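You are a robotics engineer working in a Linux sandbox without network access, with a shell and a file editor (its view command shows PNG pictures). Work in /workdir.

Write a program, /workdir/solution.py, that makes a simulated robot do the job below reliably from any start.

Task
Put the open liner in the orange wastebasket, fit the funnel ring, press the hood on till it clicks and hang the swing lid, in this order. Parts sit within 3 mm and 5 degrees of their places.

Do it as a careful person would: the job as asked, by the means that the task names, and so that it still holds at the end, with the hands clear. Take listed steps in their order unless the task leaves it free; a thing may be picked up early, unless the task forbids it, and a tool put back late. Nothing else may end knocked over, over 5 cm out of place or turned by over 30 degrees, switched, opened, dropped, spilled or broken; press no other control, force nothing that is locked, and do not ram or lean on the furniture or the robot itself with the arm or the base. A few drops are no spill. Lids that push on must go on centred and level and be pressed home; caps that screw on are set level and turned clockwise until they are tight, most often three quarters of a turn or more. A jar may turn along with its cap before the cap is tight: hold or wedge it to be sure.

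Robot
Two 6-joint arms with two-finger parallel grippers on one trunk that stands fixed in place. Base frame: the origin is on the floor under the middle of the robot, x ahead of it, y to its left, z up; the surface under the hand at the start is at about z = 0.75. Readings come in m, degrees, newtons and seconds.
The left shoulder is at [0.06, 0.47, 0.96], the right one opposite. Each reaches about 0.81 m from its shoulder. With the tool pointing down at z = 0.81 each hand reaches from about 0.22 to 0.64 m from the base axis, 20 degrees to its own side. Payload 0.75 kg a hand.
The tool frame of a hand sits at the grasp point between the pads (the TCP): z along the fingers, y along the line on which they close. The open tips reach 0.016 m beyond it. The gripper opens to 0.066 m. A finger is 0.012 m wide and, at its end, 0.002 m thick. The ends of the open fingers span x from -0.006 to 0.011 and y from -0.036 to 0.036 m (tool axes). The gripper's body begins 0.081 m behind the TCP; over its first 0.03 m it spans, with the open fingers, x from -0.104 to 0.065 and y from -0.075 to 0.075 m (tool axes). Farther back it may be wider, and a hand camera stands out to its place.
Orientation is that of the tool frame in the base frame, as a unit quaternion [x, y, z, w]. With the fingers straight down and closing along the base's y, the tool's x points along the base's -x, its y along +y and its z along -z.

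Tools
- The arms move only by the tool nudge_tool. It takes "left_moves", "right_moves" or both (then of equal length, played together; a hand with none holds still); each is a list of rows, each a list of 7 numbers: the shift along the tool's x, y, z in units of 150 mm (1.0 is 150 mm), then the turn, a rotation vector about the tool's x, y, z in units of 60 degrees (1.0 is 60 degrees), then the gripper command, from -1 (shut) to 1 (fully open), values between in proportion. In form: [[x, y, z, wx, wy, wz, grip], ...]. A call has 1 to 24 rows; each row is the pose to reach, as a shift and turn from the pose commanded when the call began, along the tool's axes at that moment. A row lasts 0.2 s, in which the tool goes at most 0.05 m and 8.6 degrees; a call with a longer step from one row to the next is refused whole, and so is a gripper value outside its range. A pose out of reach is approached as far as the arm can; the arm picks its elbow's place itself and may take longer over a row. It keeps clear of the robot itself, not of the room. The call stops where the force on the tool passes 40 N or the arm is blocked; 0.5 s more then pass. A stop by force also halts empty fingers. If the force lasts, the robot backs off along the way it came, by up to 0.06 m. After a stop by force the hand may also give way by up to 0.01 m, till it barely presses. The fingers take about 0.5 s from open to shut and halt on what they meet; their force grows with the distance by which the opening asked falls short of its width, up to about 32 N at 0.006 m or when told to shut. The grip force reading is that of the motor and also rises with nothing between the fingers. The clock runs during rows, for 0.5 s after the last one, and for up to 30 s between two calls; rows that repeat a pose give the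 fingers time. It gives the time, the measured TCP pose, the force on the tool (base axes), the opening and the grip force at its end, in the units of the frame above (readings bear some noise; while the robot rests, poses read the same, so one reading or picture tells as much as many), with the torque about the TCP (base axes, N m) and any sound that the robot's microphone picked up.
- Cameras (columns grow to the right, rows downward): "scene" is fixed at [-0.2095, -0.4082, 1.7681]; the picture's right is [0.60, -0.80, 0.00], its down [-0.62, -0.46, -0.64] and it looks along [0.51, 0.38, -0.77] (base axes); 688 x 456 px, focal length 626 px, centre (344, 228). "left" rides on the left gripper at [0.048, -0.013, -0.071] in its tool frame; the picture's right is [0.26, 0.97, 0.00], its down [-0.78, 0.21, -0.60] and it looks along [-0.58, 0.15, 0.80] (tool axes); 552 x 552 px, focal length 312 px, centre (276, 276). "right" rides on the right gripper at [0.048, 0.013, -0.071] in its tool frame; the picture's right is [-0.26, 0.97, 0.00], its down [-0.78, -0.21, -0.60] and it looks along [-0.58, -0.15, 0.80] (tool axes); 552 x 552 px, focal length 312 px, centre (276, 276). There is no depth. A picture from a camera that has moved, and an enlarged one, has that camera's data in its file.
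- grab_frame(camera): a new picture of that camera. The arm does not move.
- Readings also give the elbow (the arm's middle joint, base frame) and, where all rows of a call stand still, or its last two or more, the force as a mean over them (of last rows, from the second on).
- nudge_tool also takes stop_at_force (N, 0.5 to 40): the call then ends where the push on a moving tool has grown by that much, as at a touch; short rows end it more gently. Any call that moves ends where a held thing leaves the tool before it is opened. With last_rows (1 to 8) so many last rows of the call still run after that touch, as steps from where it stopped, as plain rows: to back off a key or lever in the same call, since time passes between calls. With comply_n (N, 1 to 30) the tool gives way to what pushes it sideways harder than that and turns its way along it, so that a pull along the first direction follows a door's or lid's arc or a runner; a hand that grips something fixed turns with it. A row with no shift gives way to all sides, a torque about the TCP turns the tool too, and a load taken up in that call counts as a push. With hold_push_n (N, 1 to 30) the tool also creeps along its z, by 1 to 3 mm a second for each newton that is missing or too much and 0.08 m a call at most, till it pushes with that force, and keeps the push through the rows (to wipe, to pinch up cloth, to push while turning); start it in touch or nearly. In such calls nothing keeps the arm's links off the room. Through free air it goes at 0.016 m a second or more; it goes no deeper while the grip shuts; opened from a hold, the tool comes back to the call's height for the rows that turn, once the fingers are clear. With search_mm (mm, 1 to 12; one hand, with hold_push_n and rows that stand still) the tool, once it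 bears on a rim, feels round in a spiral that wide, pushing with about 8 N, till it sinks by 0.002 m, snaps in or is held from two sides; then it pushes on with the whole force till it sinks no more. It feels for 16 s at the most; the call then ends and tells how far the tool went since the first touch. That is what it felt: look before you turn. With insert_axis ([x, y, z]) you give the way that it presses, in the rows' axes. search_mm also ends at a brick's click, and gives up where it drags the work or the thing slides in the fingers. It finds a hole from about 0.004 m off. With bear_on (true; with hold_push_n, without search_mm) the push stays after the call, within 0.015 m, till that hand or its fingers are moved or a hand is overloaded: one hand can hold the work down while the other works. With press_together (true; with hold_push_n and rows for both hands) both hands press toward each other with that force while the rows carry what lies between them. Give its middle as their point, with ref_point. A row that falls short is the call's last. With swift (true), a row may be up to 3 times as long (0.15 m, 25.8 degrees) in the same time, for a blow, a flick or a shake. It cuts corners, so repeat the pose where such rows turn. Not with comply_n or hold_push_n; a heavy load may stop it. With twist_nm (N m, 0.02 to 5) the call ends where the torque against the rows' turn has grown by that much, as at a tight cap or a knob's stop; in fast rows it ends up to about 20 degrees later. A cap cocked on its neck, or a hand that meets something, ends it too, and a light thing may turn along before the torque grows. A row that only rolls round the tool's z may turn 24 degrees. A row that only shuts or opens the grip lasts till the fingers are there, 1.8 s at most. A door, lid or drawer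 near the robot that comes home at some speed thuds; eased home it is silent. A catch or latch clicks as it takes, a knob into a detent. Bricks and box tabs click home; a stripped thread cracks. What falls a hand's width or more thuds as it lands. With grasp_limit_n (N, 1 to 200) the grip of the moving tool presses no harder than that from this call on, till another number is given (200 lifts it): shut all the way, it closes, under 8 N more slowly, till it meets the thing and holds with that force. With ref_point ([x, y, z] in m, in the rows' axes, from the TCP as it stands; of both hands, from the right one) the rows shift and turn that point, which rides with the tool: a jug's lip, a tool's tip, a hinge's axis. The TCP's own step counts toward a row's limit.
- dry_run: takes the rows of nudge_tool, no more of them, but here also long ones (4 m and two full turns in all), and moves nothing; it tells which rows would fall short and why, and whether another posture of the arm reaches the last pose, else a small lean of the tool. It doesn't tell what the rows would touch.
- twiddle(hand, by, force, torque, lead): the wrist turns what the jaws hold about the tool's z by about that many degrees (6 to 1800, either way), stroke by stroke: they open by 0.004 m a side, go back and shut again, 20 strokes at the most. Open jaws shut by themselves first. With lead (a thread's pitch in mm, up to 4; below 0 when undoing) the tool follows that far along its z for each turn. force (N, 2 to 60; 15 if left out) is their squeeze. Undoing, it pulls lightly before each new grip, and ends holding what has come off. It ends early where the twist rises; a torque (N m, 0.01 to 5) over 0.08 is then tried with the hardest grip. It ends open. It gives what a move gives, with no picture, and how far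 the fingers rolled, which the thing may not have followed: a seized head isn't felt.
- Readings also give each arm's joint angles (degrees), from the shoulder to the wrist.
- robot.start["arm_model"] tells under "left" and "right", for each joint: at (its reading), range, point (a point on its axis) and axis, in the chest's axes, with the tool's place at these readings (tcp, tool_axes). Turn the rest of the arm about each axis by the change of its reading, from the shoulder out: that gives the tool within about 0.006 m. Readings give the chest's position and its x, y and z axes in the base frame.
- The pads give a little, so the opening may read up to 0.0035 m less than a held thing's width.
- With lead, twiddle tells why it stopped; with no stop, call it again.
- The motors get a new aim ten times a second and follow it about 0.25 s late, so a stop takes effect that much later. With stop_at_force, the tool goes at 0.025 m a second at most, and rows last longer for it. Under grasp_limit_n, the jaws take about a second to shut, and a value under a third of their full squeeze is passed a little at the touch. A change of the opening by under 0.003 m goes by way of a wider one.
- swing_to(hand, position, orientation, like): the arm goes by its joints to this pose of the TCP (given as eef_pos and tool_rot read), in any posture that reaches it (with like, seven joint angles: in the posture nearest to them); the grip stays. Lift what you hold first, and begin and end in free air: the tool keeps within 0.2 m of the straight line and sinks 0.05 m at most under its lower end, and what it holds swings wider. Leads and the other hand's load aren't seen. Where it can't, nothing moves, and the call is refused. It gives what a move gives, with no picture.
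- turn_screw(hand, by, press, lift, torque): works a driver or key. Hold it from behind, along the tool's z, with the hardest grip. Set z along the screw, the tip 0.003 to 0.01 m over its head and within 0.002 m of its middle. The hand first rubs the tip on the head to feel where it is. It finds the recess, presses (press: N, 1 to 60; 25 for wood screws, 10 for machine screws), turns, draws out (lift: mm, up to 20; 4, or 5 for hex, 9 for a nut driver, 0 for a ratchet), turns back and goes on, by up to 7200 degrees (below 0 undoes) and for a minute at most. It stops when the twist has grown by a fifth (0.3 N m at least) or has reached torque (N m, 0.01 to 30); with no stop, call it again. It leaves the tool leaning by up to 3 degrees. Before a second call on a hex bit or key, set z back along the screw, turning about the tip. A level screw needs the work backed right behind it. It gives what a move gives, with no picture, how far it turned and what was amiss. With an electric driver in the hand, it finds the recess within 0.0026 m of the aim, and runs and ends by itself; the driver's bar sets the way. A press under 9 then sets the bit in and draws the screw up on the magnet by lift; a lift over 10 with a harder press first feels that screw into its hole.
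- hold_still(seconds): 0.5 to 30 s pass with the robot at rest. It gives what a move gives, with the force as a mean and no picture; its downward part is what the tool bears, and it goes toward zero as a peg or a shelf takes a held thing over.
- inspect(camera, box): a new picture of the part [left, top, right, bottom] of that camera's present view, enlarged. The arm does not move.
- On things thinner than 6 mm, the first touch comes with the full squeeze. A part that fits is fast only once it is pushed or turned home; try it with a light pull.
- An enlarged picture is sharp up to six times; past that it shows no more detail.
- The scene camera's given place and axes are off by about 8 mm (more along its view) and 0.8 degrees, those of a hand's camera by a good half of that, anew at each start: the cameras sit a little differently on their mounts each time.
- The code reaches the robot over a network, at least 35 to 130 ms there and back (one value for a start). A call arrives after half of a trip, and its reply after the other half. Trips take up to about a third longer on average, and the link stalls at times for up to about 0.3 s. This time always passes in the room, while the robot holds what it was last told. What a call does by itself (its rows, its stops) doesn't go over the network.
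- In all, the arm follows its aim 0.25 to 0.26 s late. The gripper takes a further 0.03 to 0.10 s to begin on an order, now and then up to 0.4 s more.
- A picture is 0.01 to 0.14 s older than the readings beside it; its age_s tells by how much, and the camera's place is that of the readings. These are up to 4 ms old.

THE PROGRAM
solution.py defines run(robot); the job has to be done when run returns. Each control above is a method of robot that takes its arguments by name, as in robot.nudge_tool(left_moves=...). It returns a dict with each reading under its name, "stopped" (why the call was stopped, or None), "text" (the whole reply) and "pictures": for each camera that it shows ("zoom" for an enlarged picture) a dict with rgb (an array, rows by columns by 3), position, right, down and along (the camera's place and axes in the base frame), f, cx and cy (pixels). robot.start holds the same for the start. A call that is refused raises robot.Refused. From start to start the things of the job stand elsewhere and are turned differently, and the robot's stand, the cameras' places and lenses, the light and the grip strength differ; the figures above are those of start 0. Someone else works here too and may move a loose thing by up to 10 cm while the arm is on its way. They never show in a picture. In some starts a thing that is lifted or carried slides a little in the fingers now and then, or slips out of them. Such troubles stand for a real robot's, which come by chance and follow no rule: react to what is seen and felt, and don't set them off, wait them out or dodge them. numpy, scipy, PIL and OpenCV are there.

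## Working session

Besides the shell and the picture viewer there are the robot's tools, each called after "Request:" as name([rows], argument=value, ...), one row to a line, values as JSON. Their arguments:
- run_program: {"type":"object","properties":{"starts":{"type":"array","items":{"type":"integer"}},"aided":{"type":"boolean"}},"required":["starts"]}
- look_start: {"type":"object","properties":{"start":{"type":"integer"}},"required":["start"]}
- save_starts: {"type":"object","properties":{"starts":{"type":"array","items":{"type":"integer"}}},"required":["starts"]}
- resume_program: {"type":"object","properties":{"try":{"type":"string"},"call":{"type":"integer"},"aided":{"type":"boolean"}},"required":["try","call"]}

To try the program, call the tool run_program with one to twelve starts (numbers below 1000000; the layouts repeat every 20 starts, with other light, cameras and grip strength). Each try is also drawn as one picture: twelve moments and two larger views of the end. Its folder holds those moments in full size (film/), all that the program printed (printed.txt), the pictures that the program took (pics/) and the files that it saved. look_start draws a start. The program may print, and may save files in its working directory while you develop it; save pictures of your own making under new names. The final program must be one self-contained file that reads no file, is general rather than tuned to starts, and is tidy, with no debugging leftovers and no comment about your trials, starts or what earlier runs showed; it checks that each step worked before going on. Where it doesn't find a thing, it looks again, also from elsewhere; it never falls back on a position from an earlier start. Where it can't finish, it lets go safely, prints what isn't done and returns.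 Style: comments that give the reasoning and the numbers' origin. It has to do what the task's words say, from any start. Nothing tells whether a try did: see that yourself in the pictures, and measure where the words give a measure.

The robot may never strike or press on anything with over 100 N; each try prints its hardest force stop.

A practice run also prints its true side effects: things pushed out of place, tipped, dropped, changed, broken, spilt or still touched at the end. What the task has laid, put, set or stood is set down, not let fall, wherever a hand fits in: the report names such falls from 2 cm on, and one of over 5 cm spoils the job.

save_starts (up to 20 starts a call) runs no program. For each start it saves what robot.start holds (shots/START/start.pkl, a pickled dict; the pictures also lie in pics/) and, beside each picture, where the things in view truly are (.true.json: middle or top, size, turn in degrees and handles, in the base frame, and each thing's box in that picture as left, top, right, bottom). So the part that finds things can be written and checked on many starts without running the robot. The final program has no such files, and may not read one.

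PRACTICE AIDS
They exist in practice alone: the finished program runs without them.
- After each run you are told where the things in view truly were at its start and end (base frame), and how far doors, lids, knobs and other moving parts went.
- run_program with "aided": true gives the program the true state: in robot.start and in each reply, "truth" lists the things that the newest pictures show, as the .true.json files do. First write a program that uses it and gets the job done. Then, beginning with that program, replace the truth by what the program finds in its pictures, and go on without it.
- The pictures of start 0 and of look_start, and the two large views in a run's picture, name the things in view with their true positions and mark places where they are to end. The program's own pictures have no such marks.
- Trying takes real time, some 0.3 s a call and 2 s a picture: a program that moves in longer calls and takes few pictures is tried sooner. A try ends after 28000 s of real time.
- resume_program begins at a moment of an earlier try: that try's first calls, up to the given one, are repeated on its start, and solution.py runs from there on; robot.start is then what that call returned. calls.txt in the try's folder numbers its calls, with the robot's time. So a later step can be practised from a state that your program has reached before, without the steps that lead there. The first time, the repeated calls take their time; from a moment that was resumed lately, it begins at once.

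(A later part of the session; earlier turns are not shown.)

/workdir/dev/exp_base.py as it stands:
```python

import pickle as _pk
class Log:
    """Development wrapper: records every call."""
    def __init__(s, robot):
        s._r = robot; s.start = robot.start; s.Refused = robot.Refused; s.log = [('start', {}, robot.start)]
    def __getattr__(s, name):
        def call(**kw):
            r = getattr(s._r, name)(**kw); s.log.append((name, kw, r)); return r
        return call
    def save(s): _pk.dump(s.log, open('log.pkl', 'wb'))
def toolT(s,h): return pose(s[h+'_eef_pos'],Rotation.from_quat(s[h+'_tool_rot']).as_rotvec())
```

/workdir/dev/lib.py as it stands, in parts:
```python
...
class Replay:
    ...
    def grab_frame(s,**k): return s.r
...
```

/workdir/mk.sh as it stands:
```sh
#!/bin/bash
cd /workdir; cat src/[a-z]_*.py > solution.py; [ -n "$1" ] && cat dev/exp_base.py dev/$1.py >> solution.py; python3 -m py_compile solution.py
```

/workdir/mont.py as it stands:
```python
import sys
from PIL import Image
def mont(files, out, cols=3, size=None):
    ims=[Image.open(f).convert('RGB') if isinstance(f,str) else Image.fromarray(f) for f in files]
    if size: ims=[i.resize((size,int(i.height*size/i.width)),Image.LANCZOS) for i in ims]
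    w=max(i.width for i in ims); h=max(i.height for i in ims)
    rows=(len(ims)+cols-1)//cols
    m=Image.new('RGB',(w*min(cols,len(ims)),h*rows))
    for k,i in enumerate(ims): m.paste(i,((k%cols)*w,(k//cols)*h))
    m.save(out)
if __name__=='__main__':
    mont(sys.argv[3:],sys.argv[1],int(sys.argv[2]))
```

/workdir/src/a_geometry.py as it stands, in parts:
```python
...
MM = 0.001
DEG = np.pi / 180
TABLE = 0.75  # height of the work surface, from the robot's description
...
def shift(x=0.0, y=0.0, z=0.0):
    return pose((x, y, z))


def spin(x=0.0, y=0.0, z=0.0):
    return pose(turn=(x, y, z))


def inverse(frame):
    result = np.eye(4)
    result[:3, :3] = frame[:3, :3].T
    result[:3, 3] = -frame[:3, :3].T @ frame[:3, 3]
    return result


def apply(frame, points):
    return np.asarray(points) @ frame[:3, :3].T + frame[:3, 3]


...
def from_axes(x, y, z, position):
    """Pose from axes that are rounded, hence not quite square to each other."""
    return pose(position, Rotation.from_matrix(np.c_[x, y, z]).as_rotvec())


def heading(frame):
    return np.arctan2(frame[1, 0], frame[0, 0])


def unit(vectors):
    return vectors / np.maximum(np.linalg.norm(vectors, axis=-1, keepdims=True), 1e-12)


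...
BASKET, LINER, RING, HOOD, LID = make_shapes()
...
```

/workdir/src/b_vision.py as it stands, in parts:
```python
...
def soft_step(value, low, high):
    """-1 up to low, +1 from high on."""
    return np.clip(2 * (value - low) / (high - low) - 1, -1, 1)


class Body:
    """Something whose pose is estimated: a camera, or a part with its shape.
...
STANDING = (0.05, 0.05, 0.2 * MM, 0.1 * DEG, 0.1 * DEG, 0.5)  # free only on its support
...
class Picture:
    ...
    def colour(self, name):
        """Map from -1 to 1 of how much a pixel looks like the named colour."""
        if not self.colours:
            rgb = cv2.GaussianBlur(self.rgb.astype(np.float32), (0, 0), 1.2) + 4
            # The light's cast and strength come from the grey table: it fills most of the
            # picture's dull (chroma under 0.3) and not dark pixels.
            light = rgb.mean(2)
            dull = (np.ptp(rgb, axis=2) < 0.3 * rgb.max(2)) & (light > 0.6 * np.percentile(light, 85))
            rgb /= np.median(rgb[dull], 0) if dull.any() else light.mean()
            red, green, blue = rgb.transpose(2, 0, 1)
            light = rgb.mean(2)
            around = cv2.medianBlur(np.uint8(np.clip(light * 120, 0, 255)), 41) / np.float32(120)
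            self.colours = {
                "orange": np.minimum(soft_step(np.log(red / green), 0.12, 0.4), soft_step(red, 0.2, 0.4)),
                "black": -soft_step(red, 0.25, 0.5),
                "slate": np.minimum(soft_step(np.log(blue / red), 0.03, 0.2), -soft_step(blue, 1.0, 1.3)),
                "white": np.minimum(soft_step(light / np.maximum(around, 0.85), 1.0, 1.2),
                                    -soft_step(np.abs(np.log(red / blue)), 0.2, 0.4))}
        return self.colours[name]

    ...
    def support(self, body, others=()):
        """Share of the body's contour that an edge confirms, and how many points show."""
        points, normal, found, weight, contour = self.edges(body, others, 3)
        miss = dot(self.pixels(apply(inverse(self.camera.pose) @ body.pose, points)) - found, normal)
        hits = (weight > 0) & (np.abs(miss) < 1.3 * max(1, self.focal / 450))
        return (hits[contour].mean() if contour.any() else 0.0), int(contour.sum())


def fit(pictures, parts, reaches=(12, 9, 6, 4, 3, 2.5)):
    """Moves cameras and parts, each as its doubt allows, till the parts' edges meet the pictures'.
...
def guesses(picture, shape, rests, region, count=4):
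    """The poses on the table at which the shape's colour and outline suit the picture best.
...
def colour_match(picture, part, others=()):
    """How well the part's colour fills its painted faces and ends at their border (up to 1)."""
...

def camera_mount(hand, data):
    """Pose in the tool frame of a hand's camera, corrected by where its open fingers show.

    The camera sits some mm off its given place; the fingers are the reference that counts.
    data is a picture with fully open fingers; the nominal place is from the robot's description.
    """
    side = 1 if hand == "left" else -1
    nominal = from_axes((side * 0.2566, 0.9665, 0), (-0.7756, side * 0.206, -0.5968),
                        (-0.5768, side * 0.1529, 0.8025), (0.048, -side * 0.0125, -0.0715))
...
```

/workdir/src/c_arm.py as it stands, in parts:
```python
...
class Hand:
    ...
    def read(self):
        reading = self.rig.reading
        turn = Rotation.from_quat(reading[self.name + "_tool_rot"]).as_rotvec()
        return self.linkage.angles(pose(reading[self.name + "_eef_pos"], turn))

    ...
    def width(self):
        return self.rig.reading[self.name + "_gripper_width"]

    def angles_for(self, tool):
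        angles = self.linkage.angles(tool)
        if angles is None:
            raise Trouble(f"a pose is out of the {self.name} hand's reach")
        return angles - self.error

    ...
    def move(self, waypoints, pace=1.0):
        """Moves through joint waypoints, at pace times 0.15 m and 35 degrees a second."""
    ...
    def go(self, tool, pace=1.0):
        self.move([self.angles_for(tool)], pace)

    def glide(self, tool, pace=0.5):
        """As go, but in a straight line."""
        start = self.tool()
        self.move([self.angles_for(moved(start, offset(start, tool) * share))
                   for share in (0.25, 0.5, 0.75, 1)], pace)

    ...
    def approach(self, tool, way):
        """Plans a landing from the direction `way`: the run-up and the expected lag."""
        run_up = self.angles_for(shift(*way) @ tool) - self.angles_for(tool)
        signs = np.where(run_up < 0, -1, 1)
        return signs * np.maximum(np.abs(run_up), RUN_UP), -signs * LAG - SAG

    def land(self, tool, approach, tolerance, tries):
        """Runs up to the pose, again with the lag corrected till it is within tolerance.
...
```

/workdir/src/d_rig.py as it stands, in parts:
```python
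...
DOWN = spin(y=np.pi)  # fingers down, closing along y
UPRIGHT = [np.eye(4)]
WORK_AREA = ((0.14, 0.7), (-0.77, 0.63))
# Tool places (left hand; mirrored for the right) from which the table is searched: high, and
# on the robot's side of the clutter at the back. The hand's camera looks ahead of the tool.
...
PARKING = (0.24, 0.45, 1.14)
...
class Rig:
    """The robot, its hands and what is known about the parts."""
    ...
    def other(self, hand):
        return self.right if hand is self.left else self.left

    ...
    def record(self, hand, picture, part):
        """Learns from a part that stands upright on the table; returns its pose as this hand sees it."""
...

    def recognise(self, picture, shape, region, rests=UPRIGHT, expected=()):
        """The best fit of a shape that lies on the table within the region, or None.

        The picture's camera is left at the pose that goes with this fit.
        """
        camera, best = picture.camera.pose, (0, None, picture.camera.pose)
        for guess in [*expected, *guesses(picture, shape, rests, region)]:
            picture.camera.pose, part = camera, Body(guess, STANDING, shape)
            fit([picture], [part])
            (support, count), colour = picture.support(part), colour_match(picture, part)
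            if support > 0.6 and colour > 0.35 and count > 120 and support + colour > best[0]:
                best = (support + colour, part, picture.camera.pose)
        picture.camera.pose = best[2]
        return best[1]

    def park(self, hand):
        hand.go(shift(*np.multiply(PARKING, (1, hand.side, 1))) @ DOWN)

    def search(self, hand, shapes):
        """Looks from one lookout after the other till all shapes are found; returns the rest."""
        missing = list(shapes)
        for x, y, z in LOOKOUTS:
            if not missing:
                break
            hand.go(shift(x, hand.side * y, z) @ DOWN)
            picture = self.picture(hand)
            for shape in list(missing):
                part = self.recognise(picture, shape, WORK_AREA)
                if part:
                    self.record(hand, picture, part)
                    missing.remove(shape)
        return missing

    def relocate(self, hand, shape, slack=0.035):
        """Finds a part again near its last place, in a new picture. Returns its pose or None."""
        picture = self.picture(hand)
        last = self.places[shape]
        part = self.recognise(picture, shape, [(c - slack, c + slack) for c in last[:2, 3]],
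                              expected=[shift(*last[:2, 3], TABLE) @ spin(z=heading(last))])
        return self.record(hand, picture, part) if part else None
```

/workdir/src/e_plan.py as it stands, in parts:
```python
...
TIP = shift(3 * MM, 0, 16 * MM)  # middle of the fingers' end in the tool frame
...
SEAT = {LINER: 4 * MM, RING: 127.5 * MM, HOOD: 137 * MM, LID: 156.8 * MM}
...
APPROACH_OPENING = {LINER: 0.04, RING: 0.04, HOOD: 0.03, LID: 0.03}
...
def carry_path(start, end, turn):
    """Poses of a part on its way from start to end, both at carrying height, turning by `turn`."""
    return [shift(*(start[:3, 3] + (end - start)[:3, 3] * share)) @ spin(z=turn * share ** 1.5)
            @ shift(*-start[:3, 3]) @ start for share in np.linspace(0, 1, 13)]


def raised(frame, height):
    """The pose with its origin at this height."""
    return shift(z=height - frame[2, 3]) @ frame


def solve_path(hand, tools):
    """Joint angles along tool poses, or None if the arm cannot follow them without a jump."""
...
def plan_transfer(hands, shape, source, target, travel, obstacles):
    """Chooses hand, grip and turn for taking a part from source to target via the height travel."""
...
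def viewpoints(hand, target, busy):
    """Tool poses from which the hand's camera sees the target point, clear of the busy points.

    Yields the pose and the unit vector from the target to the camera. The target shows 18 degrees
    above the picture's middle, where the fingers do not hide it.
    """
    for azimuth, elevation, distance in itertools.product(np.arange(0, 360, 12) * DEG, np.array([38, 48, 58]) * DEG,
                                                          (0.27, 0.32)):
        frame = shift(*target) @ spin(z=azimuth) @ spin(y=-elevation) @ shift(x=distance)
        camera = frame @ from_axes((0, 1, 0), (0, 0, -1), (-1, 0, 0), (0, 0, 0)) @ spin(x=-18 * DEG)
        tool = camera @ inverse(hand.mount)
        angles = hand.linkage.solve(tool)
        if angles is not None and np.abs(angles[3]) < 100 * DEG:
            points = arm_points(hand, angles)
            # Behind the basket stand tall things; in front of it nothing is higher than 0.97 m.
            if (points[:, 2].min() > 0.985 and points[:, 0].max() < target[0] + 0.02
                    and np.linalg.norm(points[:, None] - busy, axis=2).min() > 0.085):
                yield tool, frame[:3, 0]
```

View /workdir/v/m.png

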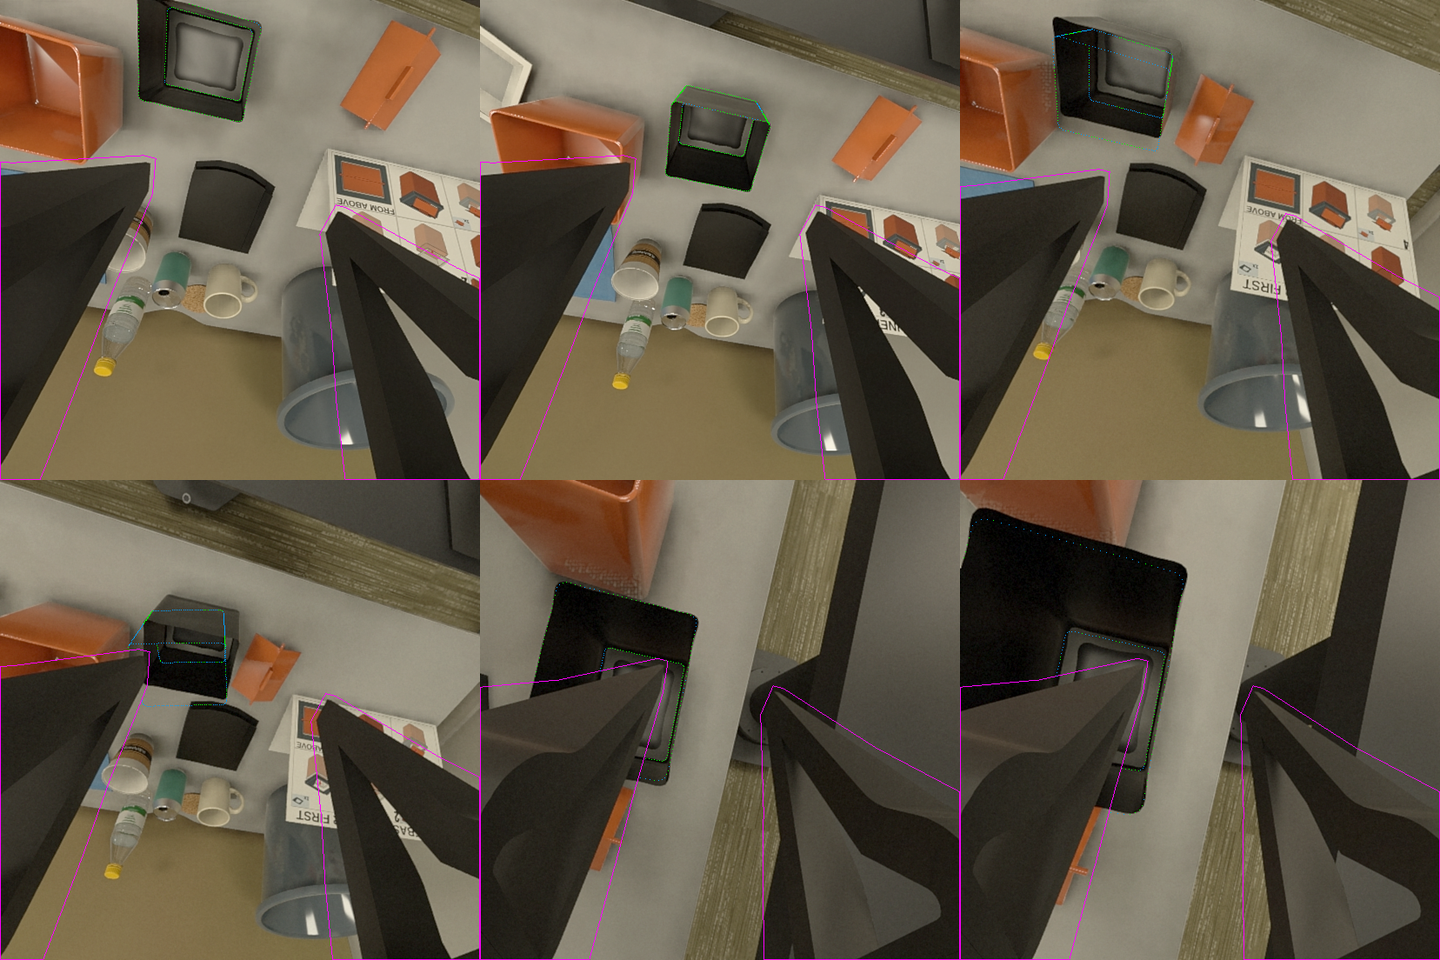

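```bash
cd /workdir; python3 - <<'EOF'
s=open('src/d_rig.py').read()
a=s.index("# Tool places (left hand"); b=s.index("PARKING")
s=s[:a]+'''# Camera places and the points looked at (left hand; mirrored for the right) for searching the
# table: high, and on the robot's side of the clutter at the back.
LOOKOUTS = [((0.25, 0.42, 1.24), (0.38, 0.4, 0.76)), ((0.25, 0.22, 1.24), (0.4, 0.16, 0.78)),
            ((0.32, 0.1, 1.2), (0.44, -0.02, 0.83)), ((0.38, 0.3, 1.24), (0.5, 0.25, 0.78)),
            ((0.18, 0.3, 1.2), (0.26, 0.2, 0.78)), ((0.36, 0.55, 1.22), (0.45, 0.58, 0.76))]
'''+s[b:]
a=s.index("    def recognise"); b=s.index("    def relocate")
s=s[:a]+'''    def park(self, hand):
        hand.go(shift(*np.multiply(PARKING, (1, hand.side, 1))) @ DOWN)

    def search(self, hand, shapes):
        """Looks from one lookout after the other till all shapes are found; returns the rest."""
        missing = list(shapes)
        for number, lookout in enumerate(LOOKOUTS):
            if not missing and number > 2:
                break
            hand.go(hand.looking(*np.multiply(lookout, (1, hand.side, 1)), up=(-1, 0, 0)))
            picture = self.picture(hand)
            for shape in shapes:
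                part = recognise(picture, shape, WORK_AREA)
                if part:
                    self.record(hand, picture, part)
                    missing = [other for other in missing if other is not shape]
        return missing

'''+s[b:].replace("self.recognise","recognise")
open('src/d_rig.py','w').write(s)
s=open('src/b_vision.py').read()
s=s.replace('"black": -soft_step(red, 0.25, 0.5)','"black": -soft_step(red, 0.45, 0.8)')
s=s.replace('''def camera_mount(''','''def recognise(picture, shape, region, expected=(), rests=(np.eye(4),), least=150):
    """The best fit of a shape that lies on the table within the region, or None.

    At least `least` points of its contour must show. The picture's camera is left at the
    pose that goes with the fit.
    """
    camera, best = picture.camera.pose, (0, None, picture.camera.pose)
    for guess in [*expected, *guesses(picture, shape, rests, region)]:
        picture.camera.pose, part = camera, Body(guess, STANDING, shape)
        fit([picture], [part])
        (support, count), colour = picture.support(part), colour_match(picture, part)
        if support > 0.68 and colour > 0.35 and count >= least and support + colour > best[0]:
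            best = (support + colour, part, picture.camera.pose)
    picture.camera.pose = best[2]
    return best[1]


def camera_mount(''')
open('src/b_vision.py','w').write(s)
s=open('src/c_arm.py').read()
s=s.replace('''    def angles_for(''','''    def looking(self, eye, target, up):
        """Tool pose that puts the camera at eye, with the target 18 degrees above the picture's
        middle, where the fingers do not hide it."""
        along = unit(np.subtract(target, eye))
        right = unit(np.cross(along, up))
        return from_axes(right, np.cross(along, right), along, eye) @ spin(x=-18 * DEG) @ inverse(self.mount)

    def angles_for(''')
open('src/c_arm.py','w').write(s)
s=open('src/e_plan.py').read()
s=s.replace('''        camera = frame @ from_axes((0, 1, 0), (0, 0, -1), (-1, 0, 0), (0, 0, 0)) @ spin(x=-18 * DEG)
        tool = camera @ inverse(hand.mount)
''','''        tool = hand.looking(frame[:3, 3], target, up=(0, 0, 1))
''').replace('''    Yields the pose and the unit vector from the target to the camera. The target shows 18 degrees
    above the picture's middle, where the fingers do not hide it.
''','''    Yields the pose and the unit vector from the target to the camera.
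''')
open('src/e_plan.py','w').write(s)
s=open('src/d_rig.py').read()
s=s.replace("UPRIGHT = [np.eye(4)]\n","").replace("spin(z=heading(last))])","spin(z=heading(last))], least=80)")
open('src/d_rig.py','w').write(s)
EOF
cat >> dev/exp_base.py <<'EOF'
import time
def run(robot):
    np.set_printoptions(suppress=True, linewidth=200)
    robot = Log(robot)
    try: main(robot)
    finally: robot.save()
def show(name,T): print(name, (T[:3,3]/MM).round(1), (Rotation.from_matrix(T[:3,:3]).as_euler('xyz')/DEG).round(1))
def tru(r,names=('open liner','funnel ring','basket hood','swing lid','orange wastebasket')):
    for t in r.get('truth',[]):
        if t['name'] in names:
            print('   truth',t['name'],t['centre'],t.get('yaw',''),t.get('tilt',''),t.get('corners',''),t.get('top_z',''))
EOF
cat > dev/exp4.py <<'EOF'
def main(robot):
    rig = Rig(robot)
    rig.park(rig.right)
    print(rig.search(rig.left,[BASKET,LINER,LID]))
    rig.park(rig.left)
    print(rig.search(rig.right,[BASKET,RING,HOOD]))
    rig.park(rig.right)
    print([(h.name[0],n) for h,a,n,s in rig.sightings]); print(np.round(np.array(rig.spots)/(MM,MM,DEG),1).tolist())
    for k,n in rig.spot_of.items(): rig.places[k]=shift(*rig.spots[n][:2],TABLE)@spin(z=rig.spots[n][2])
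    print(rig.left.error/DEG, rig.right.error/DEG)
    shape=LINER
    target=rig.places[BASKET]@shift(z=SEAT[shape])
    hand,grip,goal,turn,cost=plan_transfer(rig.hands,shape,rig.places[shape],target,.96,{k:v for k,v in rig.places.items() if k is not shape})
    print(hand.name,cost,turn/DEG); show('grip',grip)
    src=rig.places[shape]
    hand.opening=APPROACH_OPENING[shape]
    hand.go(raised(src,.96)@grip)
    for h in (.10,):
        hand.glide(shift(z=h)@src@grip)
        p=rig.relocate(hand,shape)
        if p is not None:
            if p[:3,0]@src[:3,0]<0: p=p@spin(z=np.pi)
            src=p; show('seen',src)
        else: print('not seen')
    hand.glide(src@grip)
    show('at',hand.tool()); show('want',src@grip)
    hand.grip(0); print('width',hand.width(), rig.reading[hand.name+'_grasp_force'])
    obs=rig.other(hand)
    obs.go(obs.looking((.25,-.2,1.12),src[:3,3]+(0,-.05,.2),(0,0,1)))
    path=solve_path(hand,[f@grip for f in carry_path(raised(src,.96),raised(goal,.96),turn)])
    hand.glide(raised(src,.96)@grip)
    for k in range(3):
        tru(robot.grab_frame(camera=obs.name),['open liner']); robot.hold_still(seconds=3)
    for k in range(3):
        hand.move(path[1+4*k:5+4*k]-hand.error,.4)
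        tru(robot.grab_frame(camera=obs.name),['open liner'])
    robot.hold_still(seconds=3)
    tru(robot.grab_frame(camera=obs.name),['open liner'])
    for z in (.89,.84,.79,.757):
        hand.glide(raised(goal,z)@grip,.3); print(z,hand.tool()[:3,3],rig.reading[hand.name+'_contact_force'])
        tru(robot.grab_frame(camera=obs.name),['open liner'])
    hand.grip(.012)
    hand.glide(raised(goal,.86)@grip,.3)
    hand.grip(.066)
    for cam in ('left','right'): tru(robot.grab_frame(camera=cam),['open liner'])
EOF
./mk.sh exp4
```

```text
(no output)
```

Request:
run_program(starts=[0,2], aided=true)

```text
start 0: the program ran to its end; ended at 92 s after 49 calls; force stops 0; side effects: none; picture: runs/009_start0/film.png
truly, at the start (base frame, m): open liner middle [0.32, 0.205, 0.808]; desk bin top [0.395, 0.02, 0.754], turned -90.0 degrees; funnel ring middle [0.328, -0.165, 0.762], turned 64.0 degrees; swing lid middle [0.278, 0.473, 0.772], turned -10.0 degrees; basket hood middle [0.351, -0.373, 0.778], turned -87.0 degrees; orange wastebasket middle [0.395, 0.02, 0.825], turned -90.0 degrees; paper cup middle [0.62, 0.12, 0.806], turned -90.0 degrees; spare bin bag middle [0.562, 0.276, 0.757]
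truly, at the end (base frame, m): open liner middle [0.355, 0.019, 0.901]; funnel ring middle [0.328, -0.165, 0.762], turned 64.0 degrees; swing lid middle [0.278, 0.473, 0.772], turned -10.0 degrees; basket hood middle [0.351, -0.373, 0.778], turned -87.0 degrees; orange wastebasket middle [0.389, 0.016, 0.825], turned -95.0 degrees; paper cup middle [0.62, 0.12, 0.806], turned -90.0 degrees; spare bin bag middle [0.562, 0.276, 0.757]; cleaning cloth middle [0.7, -0.082, 0.753], its own corners [[0.562, 0.038, 0.753], [0.58, -0.218, 0.753], [0.837, -0.202, 0.754], [0.821, 0.056, 0.755]], 100% lying open; empty can middle [0.71, 0.21, 0.807], turned -90.0 degrees
, 64.8], [352.5, -369.3, -86.4]]
[ 0.07446159 -1.0688068   0.7156999   0.00715201  0.09810098  0.87482132] [-0.0198831  -1.07472442  1.58446372  0.90309796 -2.19027716  1.9321538 ]
left 1.020570410886615 -3.085561632992253
grip [ -8.3 -46.5 131. ] [180. -20.  -0.]
seen [318.5 211.2 753.6] [ -0.    0.9 -87.3]
at [274.1 214.1 889.7] [-179.4  -19.8  -87.2]
want [271.9 215.1 884.8] [180.  -19.1 -87.3]
width 0.0015 31.7
   truth open liner [0.288, 0.208, 0.993]   [[0.363, 0.154, 1.04], [0.357, 0.27, 1.041], [0.218, 0.262, 0.962], [0.226, 0.146, 0.959]] 1.081
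   truth open liner [0.289, 0.207, 0.995]   [[0.364, 0.154, 1.044], [0.358, 0.27, 1.044], [0.22, 0.261, 0.963], [0.228, 0.145, 0.96]] 1.083
   truth open liner [0.289, 0.207, 0.996]   [[0.364, 0.153, 1.044], [0.358, 0.269, 1.045], [0.22, 0.261, 0.964], [0.228, 0.145, 0.961]] 1.084
   truth open liner [0.315, 0.146, 0.998]   [[0.388, 0.091, 1.047], [0.384, 0.207, 1.047], [0.247, 0.201, 0.965], [0.253, 0.085, 0.962]] 1.085
   truth open liner [0.339, 0.086, 0.995]   [[0.412, 0.031, 1.043], [0.409, 0.147, 1.044], [0.271, 0.142, 0.964], [0.275, 0.026, 0.96]] 1.083
   truth open liner [0.366, 0.023, 0.995]   [[0.437, -0.034, 1.043], [0.437, 0.082, 1.044], [0.3, 0.081, 0.963], [0.301, -0.035, 0.96]] 1.083
   truth open liner [0.365, 0.022, 0.995]   [[0.436, -0.036, 1.043], [0.438, 0.08, 1.044], [0.3, 0.081, 0.963], [0.3, -0.035, 0.96]] 1.083
0.89 [0.34974861 0.03089299 1.015048  ] [7.7, -11.7, 2.5]
   truth open liner [0.35, 0.023, 0.957]   [[0.397, 0.081, 0.906], [0.304, 0.083, 0.937], [0.301, -0.032, 0.951], [0.395, -0.035, 0.904]] 1.037
0.84 [0.34894231 0.03019901 0.97415476] [2.3, -3.6, 3.6]
   truth open liner [0.343, 0.027, 0.938]   [[0.391, 0.075, 0.887], [0.302, 0.087, 0.907], [0.294, -0.027, 0.911], [0.384, -0.04, 0.9]] 1.029
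0.79 [0.35057403 0.02796593 0.93556089] [0.1, -2.2, 9.2]
   truth open liner [0.342, 0.028, 0.913]   [[0.386, 0.067, 0.975], [0.309, 0.094, 0.891], [0.287, -0.015, 0.896], [0.379, -0.034, 0.895]] 0.996
0.757 [0.35089929 0.02554924 0.90938233] [0.7, -0.7, 14.6]
   truth open liner [0.347, 0.025, 0.904]   [[0.41, 0.052, 0.949], [0.308, 0.091, 0.902], [0.302, -0.032, 0.899], [0.41, -0.02, 0.952]] 0.963
   truth open liner [0.355, 0.019, 0.901]   [[0.434, 0.063, 0.91], [0.317, 0.082, 0.915], [0.292, -0.033, 0.895], [0.431, -0.023, 0.934]] 0.957
   truth open liner [0.355, 0.019, 0.901]   [[0.434, 0.063, 0.91], [0.317, 0.082, 0.915], [0.292, -0.033, 0.895], [0.431, -0.023, 0.934]] 0.957

start 2: the program ran to its end; ended at 98 s after 49 calls; force stops 0; side effects: bin liner is still touched; picture: runs/009_start2/film.png
truly, at the start (base frame, m): open liner middle [0.37, 0.155, 0.808]; funnel ring middle [0.405, -0.25, 0.762], turned -119.0 degrees; swing lid middle [0.414, 0.287, 0.772], turned -8.0 degrees; basket hood middle [0.413, -0.466, 0.778], turned 66.0 degrees; orange wastebasket middle [0.445, -0.03, 0.825], turned -90.0 degrees; paper cup middle [0.67, 0.07, 0.806], turned -90.0 degrees; spare bin bag middle [0.612, 0.226, 0.757]; sponge middle [0.65, -0.39, 0.766]
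truly, at the end (base frame, m): open liner middle [0.386, -0.004, 0.962]; funnel ring middle [0.405, -0.25, 0.762], turned -119.0 degrees; swing lid middle [0.414, 0.287, 0.772], turned -8.0 degrees; basket hood middle [0.413, -0.466, 0.778], turned 66.0 degrees; orange wastebasket middle [0.443, -0.031, 0.825], turned -91.0 degrees; paper cup middle [0.67, 0.07, 0.806], turned -90.0 degrees; spare bin bag middle [0.612, 0.226, 0.757]; cleaning cloth middle [0.75, -0.132, 0.753], its own corners [[0.612, -0.012, 0.753], [0.63, -0.268, 0.753], [0.887, -0.252, 0.754], [0.871, 0.006, 0.755]], 100% lying open; empty can middle [0.76, 0.16, 0.807], turned -90.0 degrees
0.84833169  0.00368015 -0.51265353  1.47904469 -2.24253043 -1.63126618] [-1.69873336 -1.81474214  2.35314784  4.52109088 -1.64616008 -0.51159364]
left 4.018892514928842 -2.8338772393263216
grip [-12.6 -46.5 127.3] [180. -40.  -0.]
seen [377.  153.3 754.4] [  0.2   0.3 -87.4]
at [333.  160.7 888.3] [-179.3  -40.7  -87.9]
want [329.7 163.1 881.6] [-179.8  -39.7  -87.6]
width 0.0014 33.0
   truth open liner [0.335, 0.158, 0.987]   [[0.412, 0.106, 1.034], [0.404, 0.222, 1.035], [0.265, 0.21, 0.957], [0.274, 0.095, 0.953]] 1.075
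   truth open liner [0.337, 0.158, 0.989]   [[0.413, 0.106, 1.037], [0.405, 0.222, 1.038], [0.267, 0.21, 0.957], [0.277, 0.095, 0.954]] 1.077
   truth open liner [0.338, 0.157, 0.99]   [[0.413, 0.105, 1.038], [0.405, 0.22, 1.039], [0.268, 0.21, 0.958], [0.277, 0.095, 0.955]] 1.077
   truth open liner [0.363, 0.099, 0.993]   [[0.438, 0.047, 1.043], [0.43, 0.163, 1.042], [0.294, 0.152, 0.96], [0.303, 0.036, 0.958]] 1.08
   truth open liner [0.388, 0.038, 0.995]   [[0.463, -0.015, 1.044], [0.457, 0.101, 1.043], [0.319, 0.092, 0.962], [0.327, -0.024, 0.959]] 1.082
   truth open liner [0.416, -0.023, 0.994]   [[0.489, -0.077, 1.043], [0.485, 0.039, 1.043], [0.348, 0.032, 0.961], [0.353, -0.083, 0.958]] 1.081
   truth open liner [0.415, -0.024, 0.994]   [[0.488, -0.08, 1.042], [0.485, 0.036, 1.043], [0.348, 0.032, 0.962], [0.352, -0.084, 0.96]] 1.082
0.89 [ 0.4065646  -0.01853848  1.02216112] [4.5, -2.8, 3.4]
   truth open liner [0.401, -0.025, 0.957]   [[0.446, -0.081, 0.903], [0.442, 0.035, 0.904], [0.352, 0.031, 0.899], [0.356, -0.084, 0.899]] 1.035
0.84 [ 0.40649978 -0.01919942  0.981449  ] [1.0, -2.0, 6.0]
   truth open liner [0.382, -0.019, 0.936]   [[0.429, 0.034, 1.001], [0.357, 0.036, 0.895], [0.315, -0.057, 0.896], [0.395, -0.095, 0.901]] 1.028
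0.79 [ 0.40817484 -0.02171017  0.93298402] [0.4, -1.0, 6.4]
   truth open liner [0.383, -0.013, 0.923]   [[0.432, 0.043, 0.972], [0.39, 0.054, 0.931], [0.314, -0.051, 0.906], [0.392, -0.09, 0.896]] 1.019
0.757 [ 0.40832262 -0.02381757  0.90380301] [1.0, -1.3, 8.1]
   truth open liner [0.389, -0.015, 0.909]   [[0.481, -0.031, 0.953], [0.41, 0.051, 0.93], [0.331, 0.023, 0.886], [0.381, -0.087, 0.887]] 0.973
   truth open liner [0.386, -0.004, 0.963]   [[0.457, 0.044, 1.008], [0.352, 0.052, 0.928], [0.314, -0.047, 0.935], [0.398, -0.077, 0.929]] 1.046
   truth open liner [0.386, -0.004, 0.962]   [[0.457, 0.044, 1.008], [0.352, 0.052, 0.928], [0.314, -0.047, 0.935], [0.398, -0.077, 0.929]] 1.046
```

```bash
cd /workdir; head -5 runs/009_start0/printed.txt; head -5 runs/009_start2/printed.txt; python3 - <<'EOF'
from mont import mont
import glob, numpy as np
from PIL import Image
f=sorted(glob.glob('runs/009_start0/pics/*_right.png'))[-12:]
f=[f[i] for i in (0,3,6,7,8,10)]
mont([np.uint8(255*(np.array(Image.open(x).convert('RGB'))[:400,76:476]/255)**.7) for x in f],'v/m.png',3)
EOF
```

```text
[]
[]
[('l', 0), ('l', 1), ('l', 2), ('l', 0), ('l', 2), ('r', 3), ('r', 4), ('r', 2), ('r', 3), ('r', 4), ('r', 2)]
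[[318.2, 210.2, -86.9], [274.0, 478.6, -10.1], [395.0, 24.1, -90.0], [329.3, -161.6, 64.8], [352.5, -369.3, -86.4]]
[ 0.07446159 -1.0688068   0.7156999   0.00715201  0.09810098  0.87482132] [-0.0198831  -1.07472442  1.58446372  0.90309796 -2.19027716  1.9321538 ]
[]
[]
[('l', 0), ('l', 1), ('l', 2), ('l', 0), ('l', 1), ('l', 2), ('r', 3), ('r', 4), ('r', 1), ('r', 3), ('r', 4), ('r', 1)]
[[420.1, 285.1, -7.8], [450.6, -31.9, 89.6], [377.8, 153.2, -87.5], [403.6, -253.9, 60.5], [409.1, -467.4, 65.6]]
[-0.84833169  0.00368015 -0.51265353  1.47904469 -2.24253043 -1.63126618] [-1.69873336 -1.81474214  2.35314784  4.52109088 -1.64616008 -0.51159364]
```

View /workdir/v/m.png

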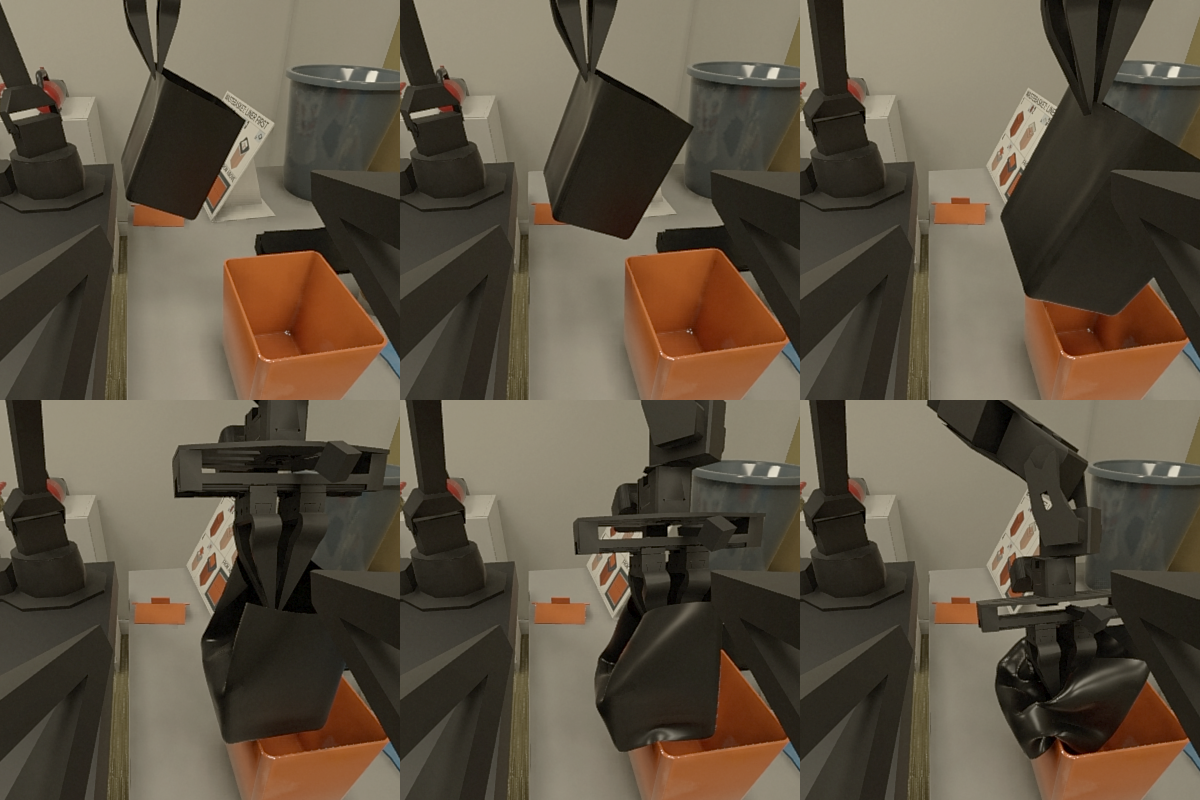

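```bash
cd /workdir; cat > dev/exp5.py <<'EOF'
def main(robot):
    rig = Rig(robot)
    rig.park(rig.right)
    print(rig.search(rig.left,[BASKET,LINER,LID]))
    hand=rig.left; obs=rig.right
    src=rig.places[LINER]
    if heading(src)>0: src=src@spin(z=np.pi)
    obs.go(obs.looking((.25,-.12,1.0),src[:3,3]+(0,0,.15),(0,0,1)))
    for point,closing in [((0,-46.5,112),90),((0,-46.5,105),90),((0,-46.5,97),90),((9,-46.5,105),90),((0,-46.5,80),90)]:
        grip=shift(*np.multiply(point,MM))@spin(z=(closing-90)*DEG)@DOWN@inverse(TIP)
        hand.opening=.04
        hand.go(shift(z=.12)@src@grip)
        p=rig.relocate(hand,LINER)
        if p is not None:
            if p[:3,0]@src[:3,0]<0: p=p@spin(z=np.pi)
            src=p; show('seen',src)
        hand.glide(src@grip); hand.land(src@grip,hand.approach(src@grip,(0,0,.01)),1.5*MM,2)
        print(point,(apply(inverse(src)@hand.tool(),TIP[:3,3])/MM).round(1))
        hand.grip(0); print('width',hand.width(), rig.reading[hand.name+'_grasp_force'])
        hand.glide(shift(z=.1)@src@grip); robot.hold_still(seconds=2)
        tru(robot.grab_frame(camera=obs.name),['open liner'])
        hand.glide(src@grip,.2); hand.grip(.04); hand.glide(shift(z=.12)@src@grip)
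        tru(robot.grab_frame(camera=obs.name),['open liner'])
EOF
./mk.sh exp5
```

```text
(no output)
```

Request:
run_program(starts=[0], aided=true)

```text
start 0: the program ran to its end; ended at 129 s after 69 calls; force stops 0; side effects: none; picture: runs/010_start0/film.png
truly, at the start (base frame, m): open liner middle [0.32, 0.205, 0.808]; desk bin top [0.395, 0.02, 0.754], turned -90.0 degrees; funnel ring middle [0.328, -0.165, 0.762], turned 64.0 degrees; swing lid middle [0.278, 0.473, 0.772], turned -10.0 degrees; basket hood middle [0.351, -0.373, 0.778], turned -87.0 degrees; orange wastebasket middle [0.395, 0.02, 0.825], turned -90.0 degrees; paper cup middle [0.62, 0.12, 0.806], turned -90.0 degrees; spare bin bag middle [0.562, 0.276, 0.757]
truly, at the end (base frame, m): open liner middle [0.322, 0.184, 0.808]; funnel ring middle [0.328, -0.165, 0.762], turned 64.0 degrees; swing lid middle [0.278, 0.473, 0.772], turned -10.0 degrees; basket hood middle [0.351, -0.373, 0.778], turned -87.0 degrees; orange wastebasket middle [0.395, 0.02, 0.825], turned -90.0 degrees; spare bin bag middle [0.562, 0.276, 0.757]; paper cup middle [0.62, 0.12, 0.806], turned -90.0 degrees
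[]
seen [326.9 205.2 750.5] [  2.9  -0.7 -87.5]
(0, -46.5, 112) [  1.  -46.4 113.2]
width 0.0015 32.3
   truth open liner [0.297, 0.209, 0.89]   [[0.37, 0.158, 0.943], [0.36, 0.273, 0.944], [0.229, 0.261, 0.854], [0.24, 0.146, 0.851]] 0.977
   truth open liner [0.317, 0.203, 0.808]   [[0.368, 0.15, 0.75], [0.355, 0.265, 0.75], [0.266, 0.255, 0.777], [0.278, 0.14, 0.816]] 0.882
(0, -46.5, 105) [ -0.6 -45.7 105. ]
width 0.0015 31.9
   truth open liner [0.307, 0.203, 0.893]   [[0.376, 0.151, 0.95], [0.366, 0.266, 0.952], [0.242, 0.256, 0.852], [0.253, 0.141, 0.849]] 0.978
   truth open liner [0.319, 0.197, 0.808]   [[0.368, 0.142, 0.75], [0.36, 0.258, 0.882], [0.27, 0.251, 0.75], [0.279, 0.136, 0.816]] 0.882
(0, -46.5, 97) [  1.1 -47.   98. ]
width 0.0012 32.3
   truth open liner [0.307, 0.2, 0.892]   [[0.374, 0.148, 0.951], [0.365, 0.263, 0.952], [0.243, 0.253, 0.85], [0.253, 0.138, 0.847]] 0.977
   truth open liner [0.319, 0.192, 0.808]   [[0.368, 0.138, 0.75], [0.359, 0.253, 0.75], [0.27, 0.247, 0.777], [0.278, 0.131, 0.816]] 0.882
(9, -46.5, 105) [ 10.1 -46.9 106. ]
width 0.0015 31.4
   truth open liner [0.307, 0.195, 0.891]   [[0.374, 0.142, 0.95], [0.366, 0.258, 0.951], [0.244, 0.249, 0.849], [0.253, 0.134, 0.846]] 0.976
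   truth open liner [0.319, 0.189, 0.808]   [[0.369, 0.135, 0.75], [0.36, 0.251, 0.75], [0.27, 0.244, 0.777], [0.279, 0.128, 0.816]] 0.882
(0, -46.5, 80) [  1.3 -46.1  81.5]
width 0.0015 32.0
   truth open liner [0.319, 0.19, 0.896]   [[0.379, 0.132, 0.961], [0.37, 0.247, 0.966], [0.264, 0.247, 0.847], [0.269, 0.132, 0.844]] 0.977
   truth open liner [0.322, 0.184, 0.808]   [[0.369, 0.128, 0.75], [0.365, 0.244, 0.75], [0.275, 0.24, 0.75], [0.279, 0.124, 0.816]] 0.882
```

```bash
cd /workdir; cat runs/010_start0/printed.txt | head -12; python3 - <<'EOF'
from mont import mont
import glob, numpy as np
from PIL import Image
f=sorted(glob.glob('runs/010_start0/pics/*_right.png'))[1:]
mont([np.uint8(255*(np.array(Image.open(x).convert('RGB'))[20:320,126:426]/255)**.7) for x in f[0::2]+f[1::2]],'v/m.png',5)
EOF
```

```text
[]
seen [326.9 205.2 750.5] [  2.9  -0.7 -87.5]
(0, -46.5, 112) [  1.  -46.4 113.2]
width 0.0015 32.3
   truth open liner [0.297, 0.209, 0.89]   [[0.37, 0.158, 0.943], [0.36, 0.273, 0.944], [0.229, 0.261, 0.854], [0.24, 0.146, 0.851]] 0.977
   truth open liner [0.317, 0.203, 0.808]   [[0.368, 0.15, 0.75], [0.355, 0.265, 0.75], [0.266, 0.255, 0.777], [0.278, 0.14, 0.816]] 0.882
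(0, -46.5, 105) [ -0.6 -45.7 105. ]
width 0.0015 31.9
   truth open liner [0.307, 0.203, 0.893]   [[0.376, 0.151, 0.95], [0.366, 0.266, 0.952], [0.242, 0.256, 0.852], [0.253, 0.141, 0.849]] 0.978
   truth open liner [0.319, 0.197, 0.808]   [[0.368, 0.142, 0.75], [0.36, 0.258, 0.882], [0.27, 0.251, 0.75], [0.279, 0.136, 0.816]] 0.882
(0, -46.5, 97) [  1.1 -47.   98. ]
width 0.0012 32.3
```

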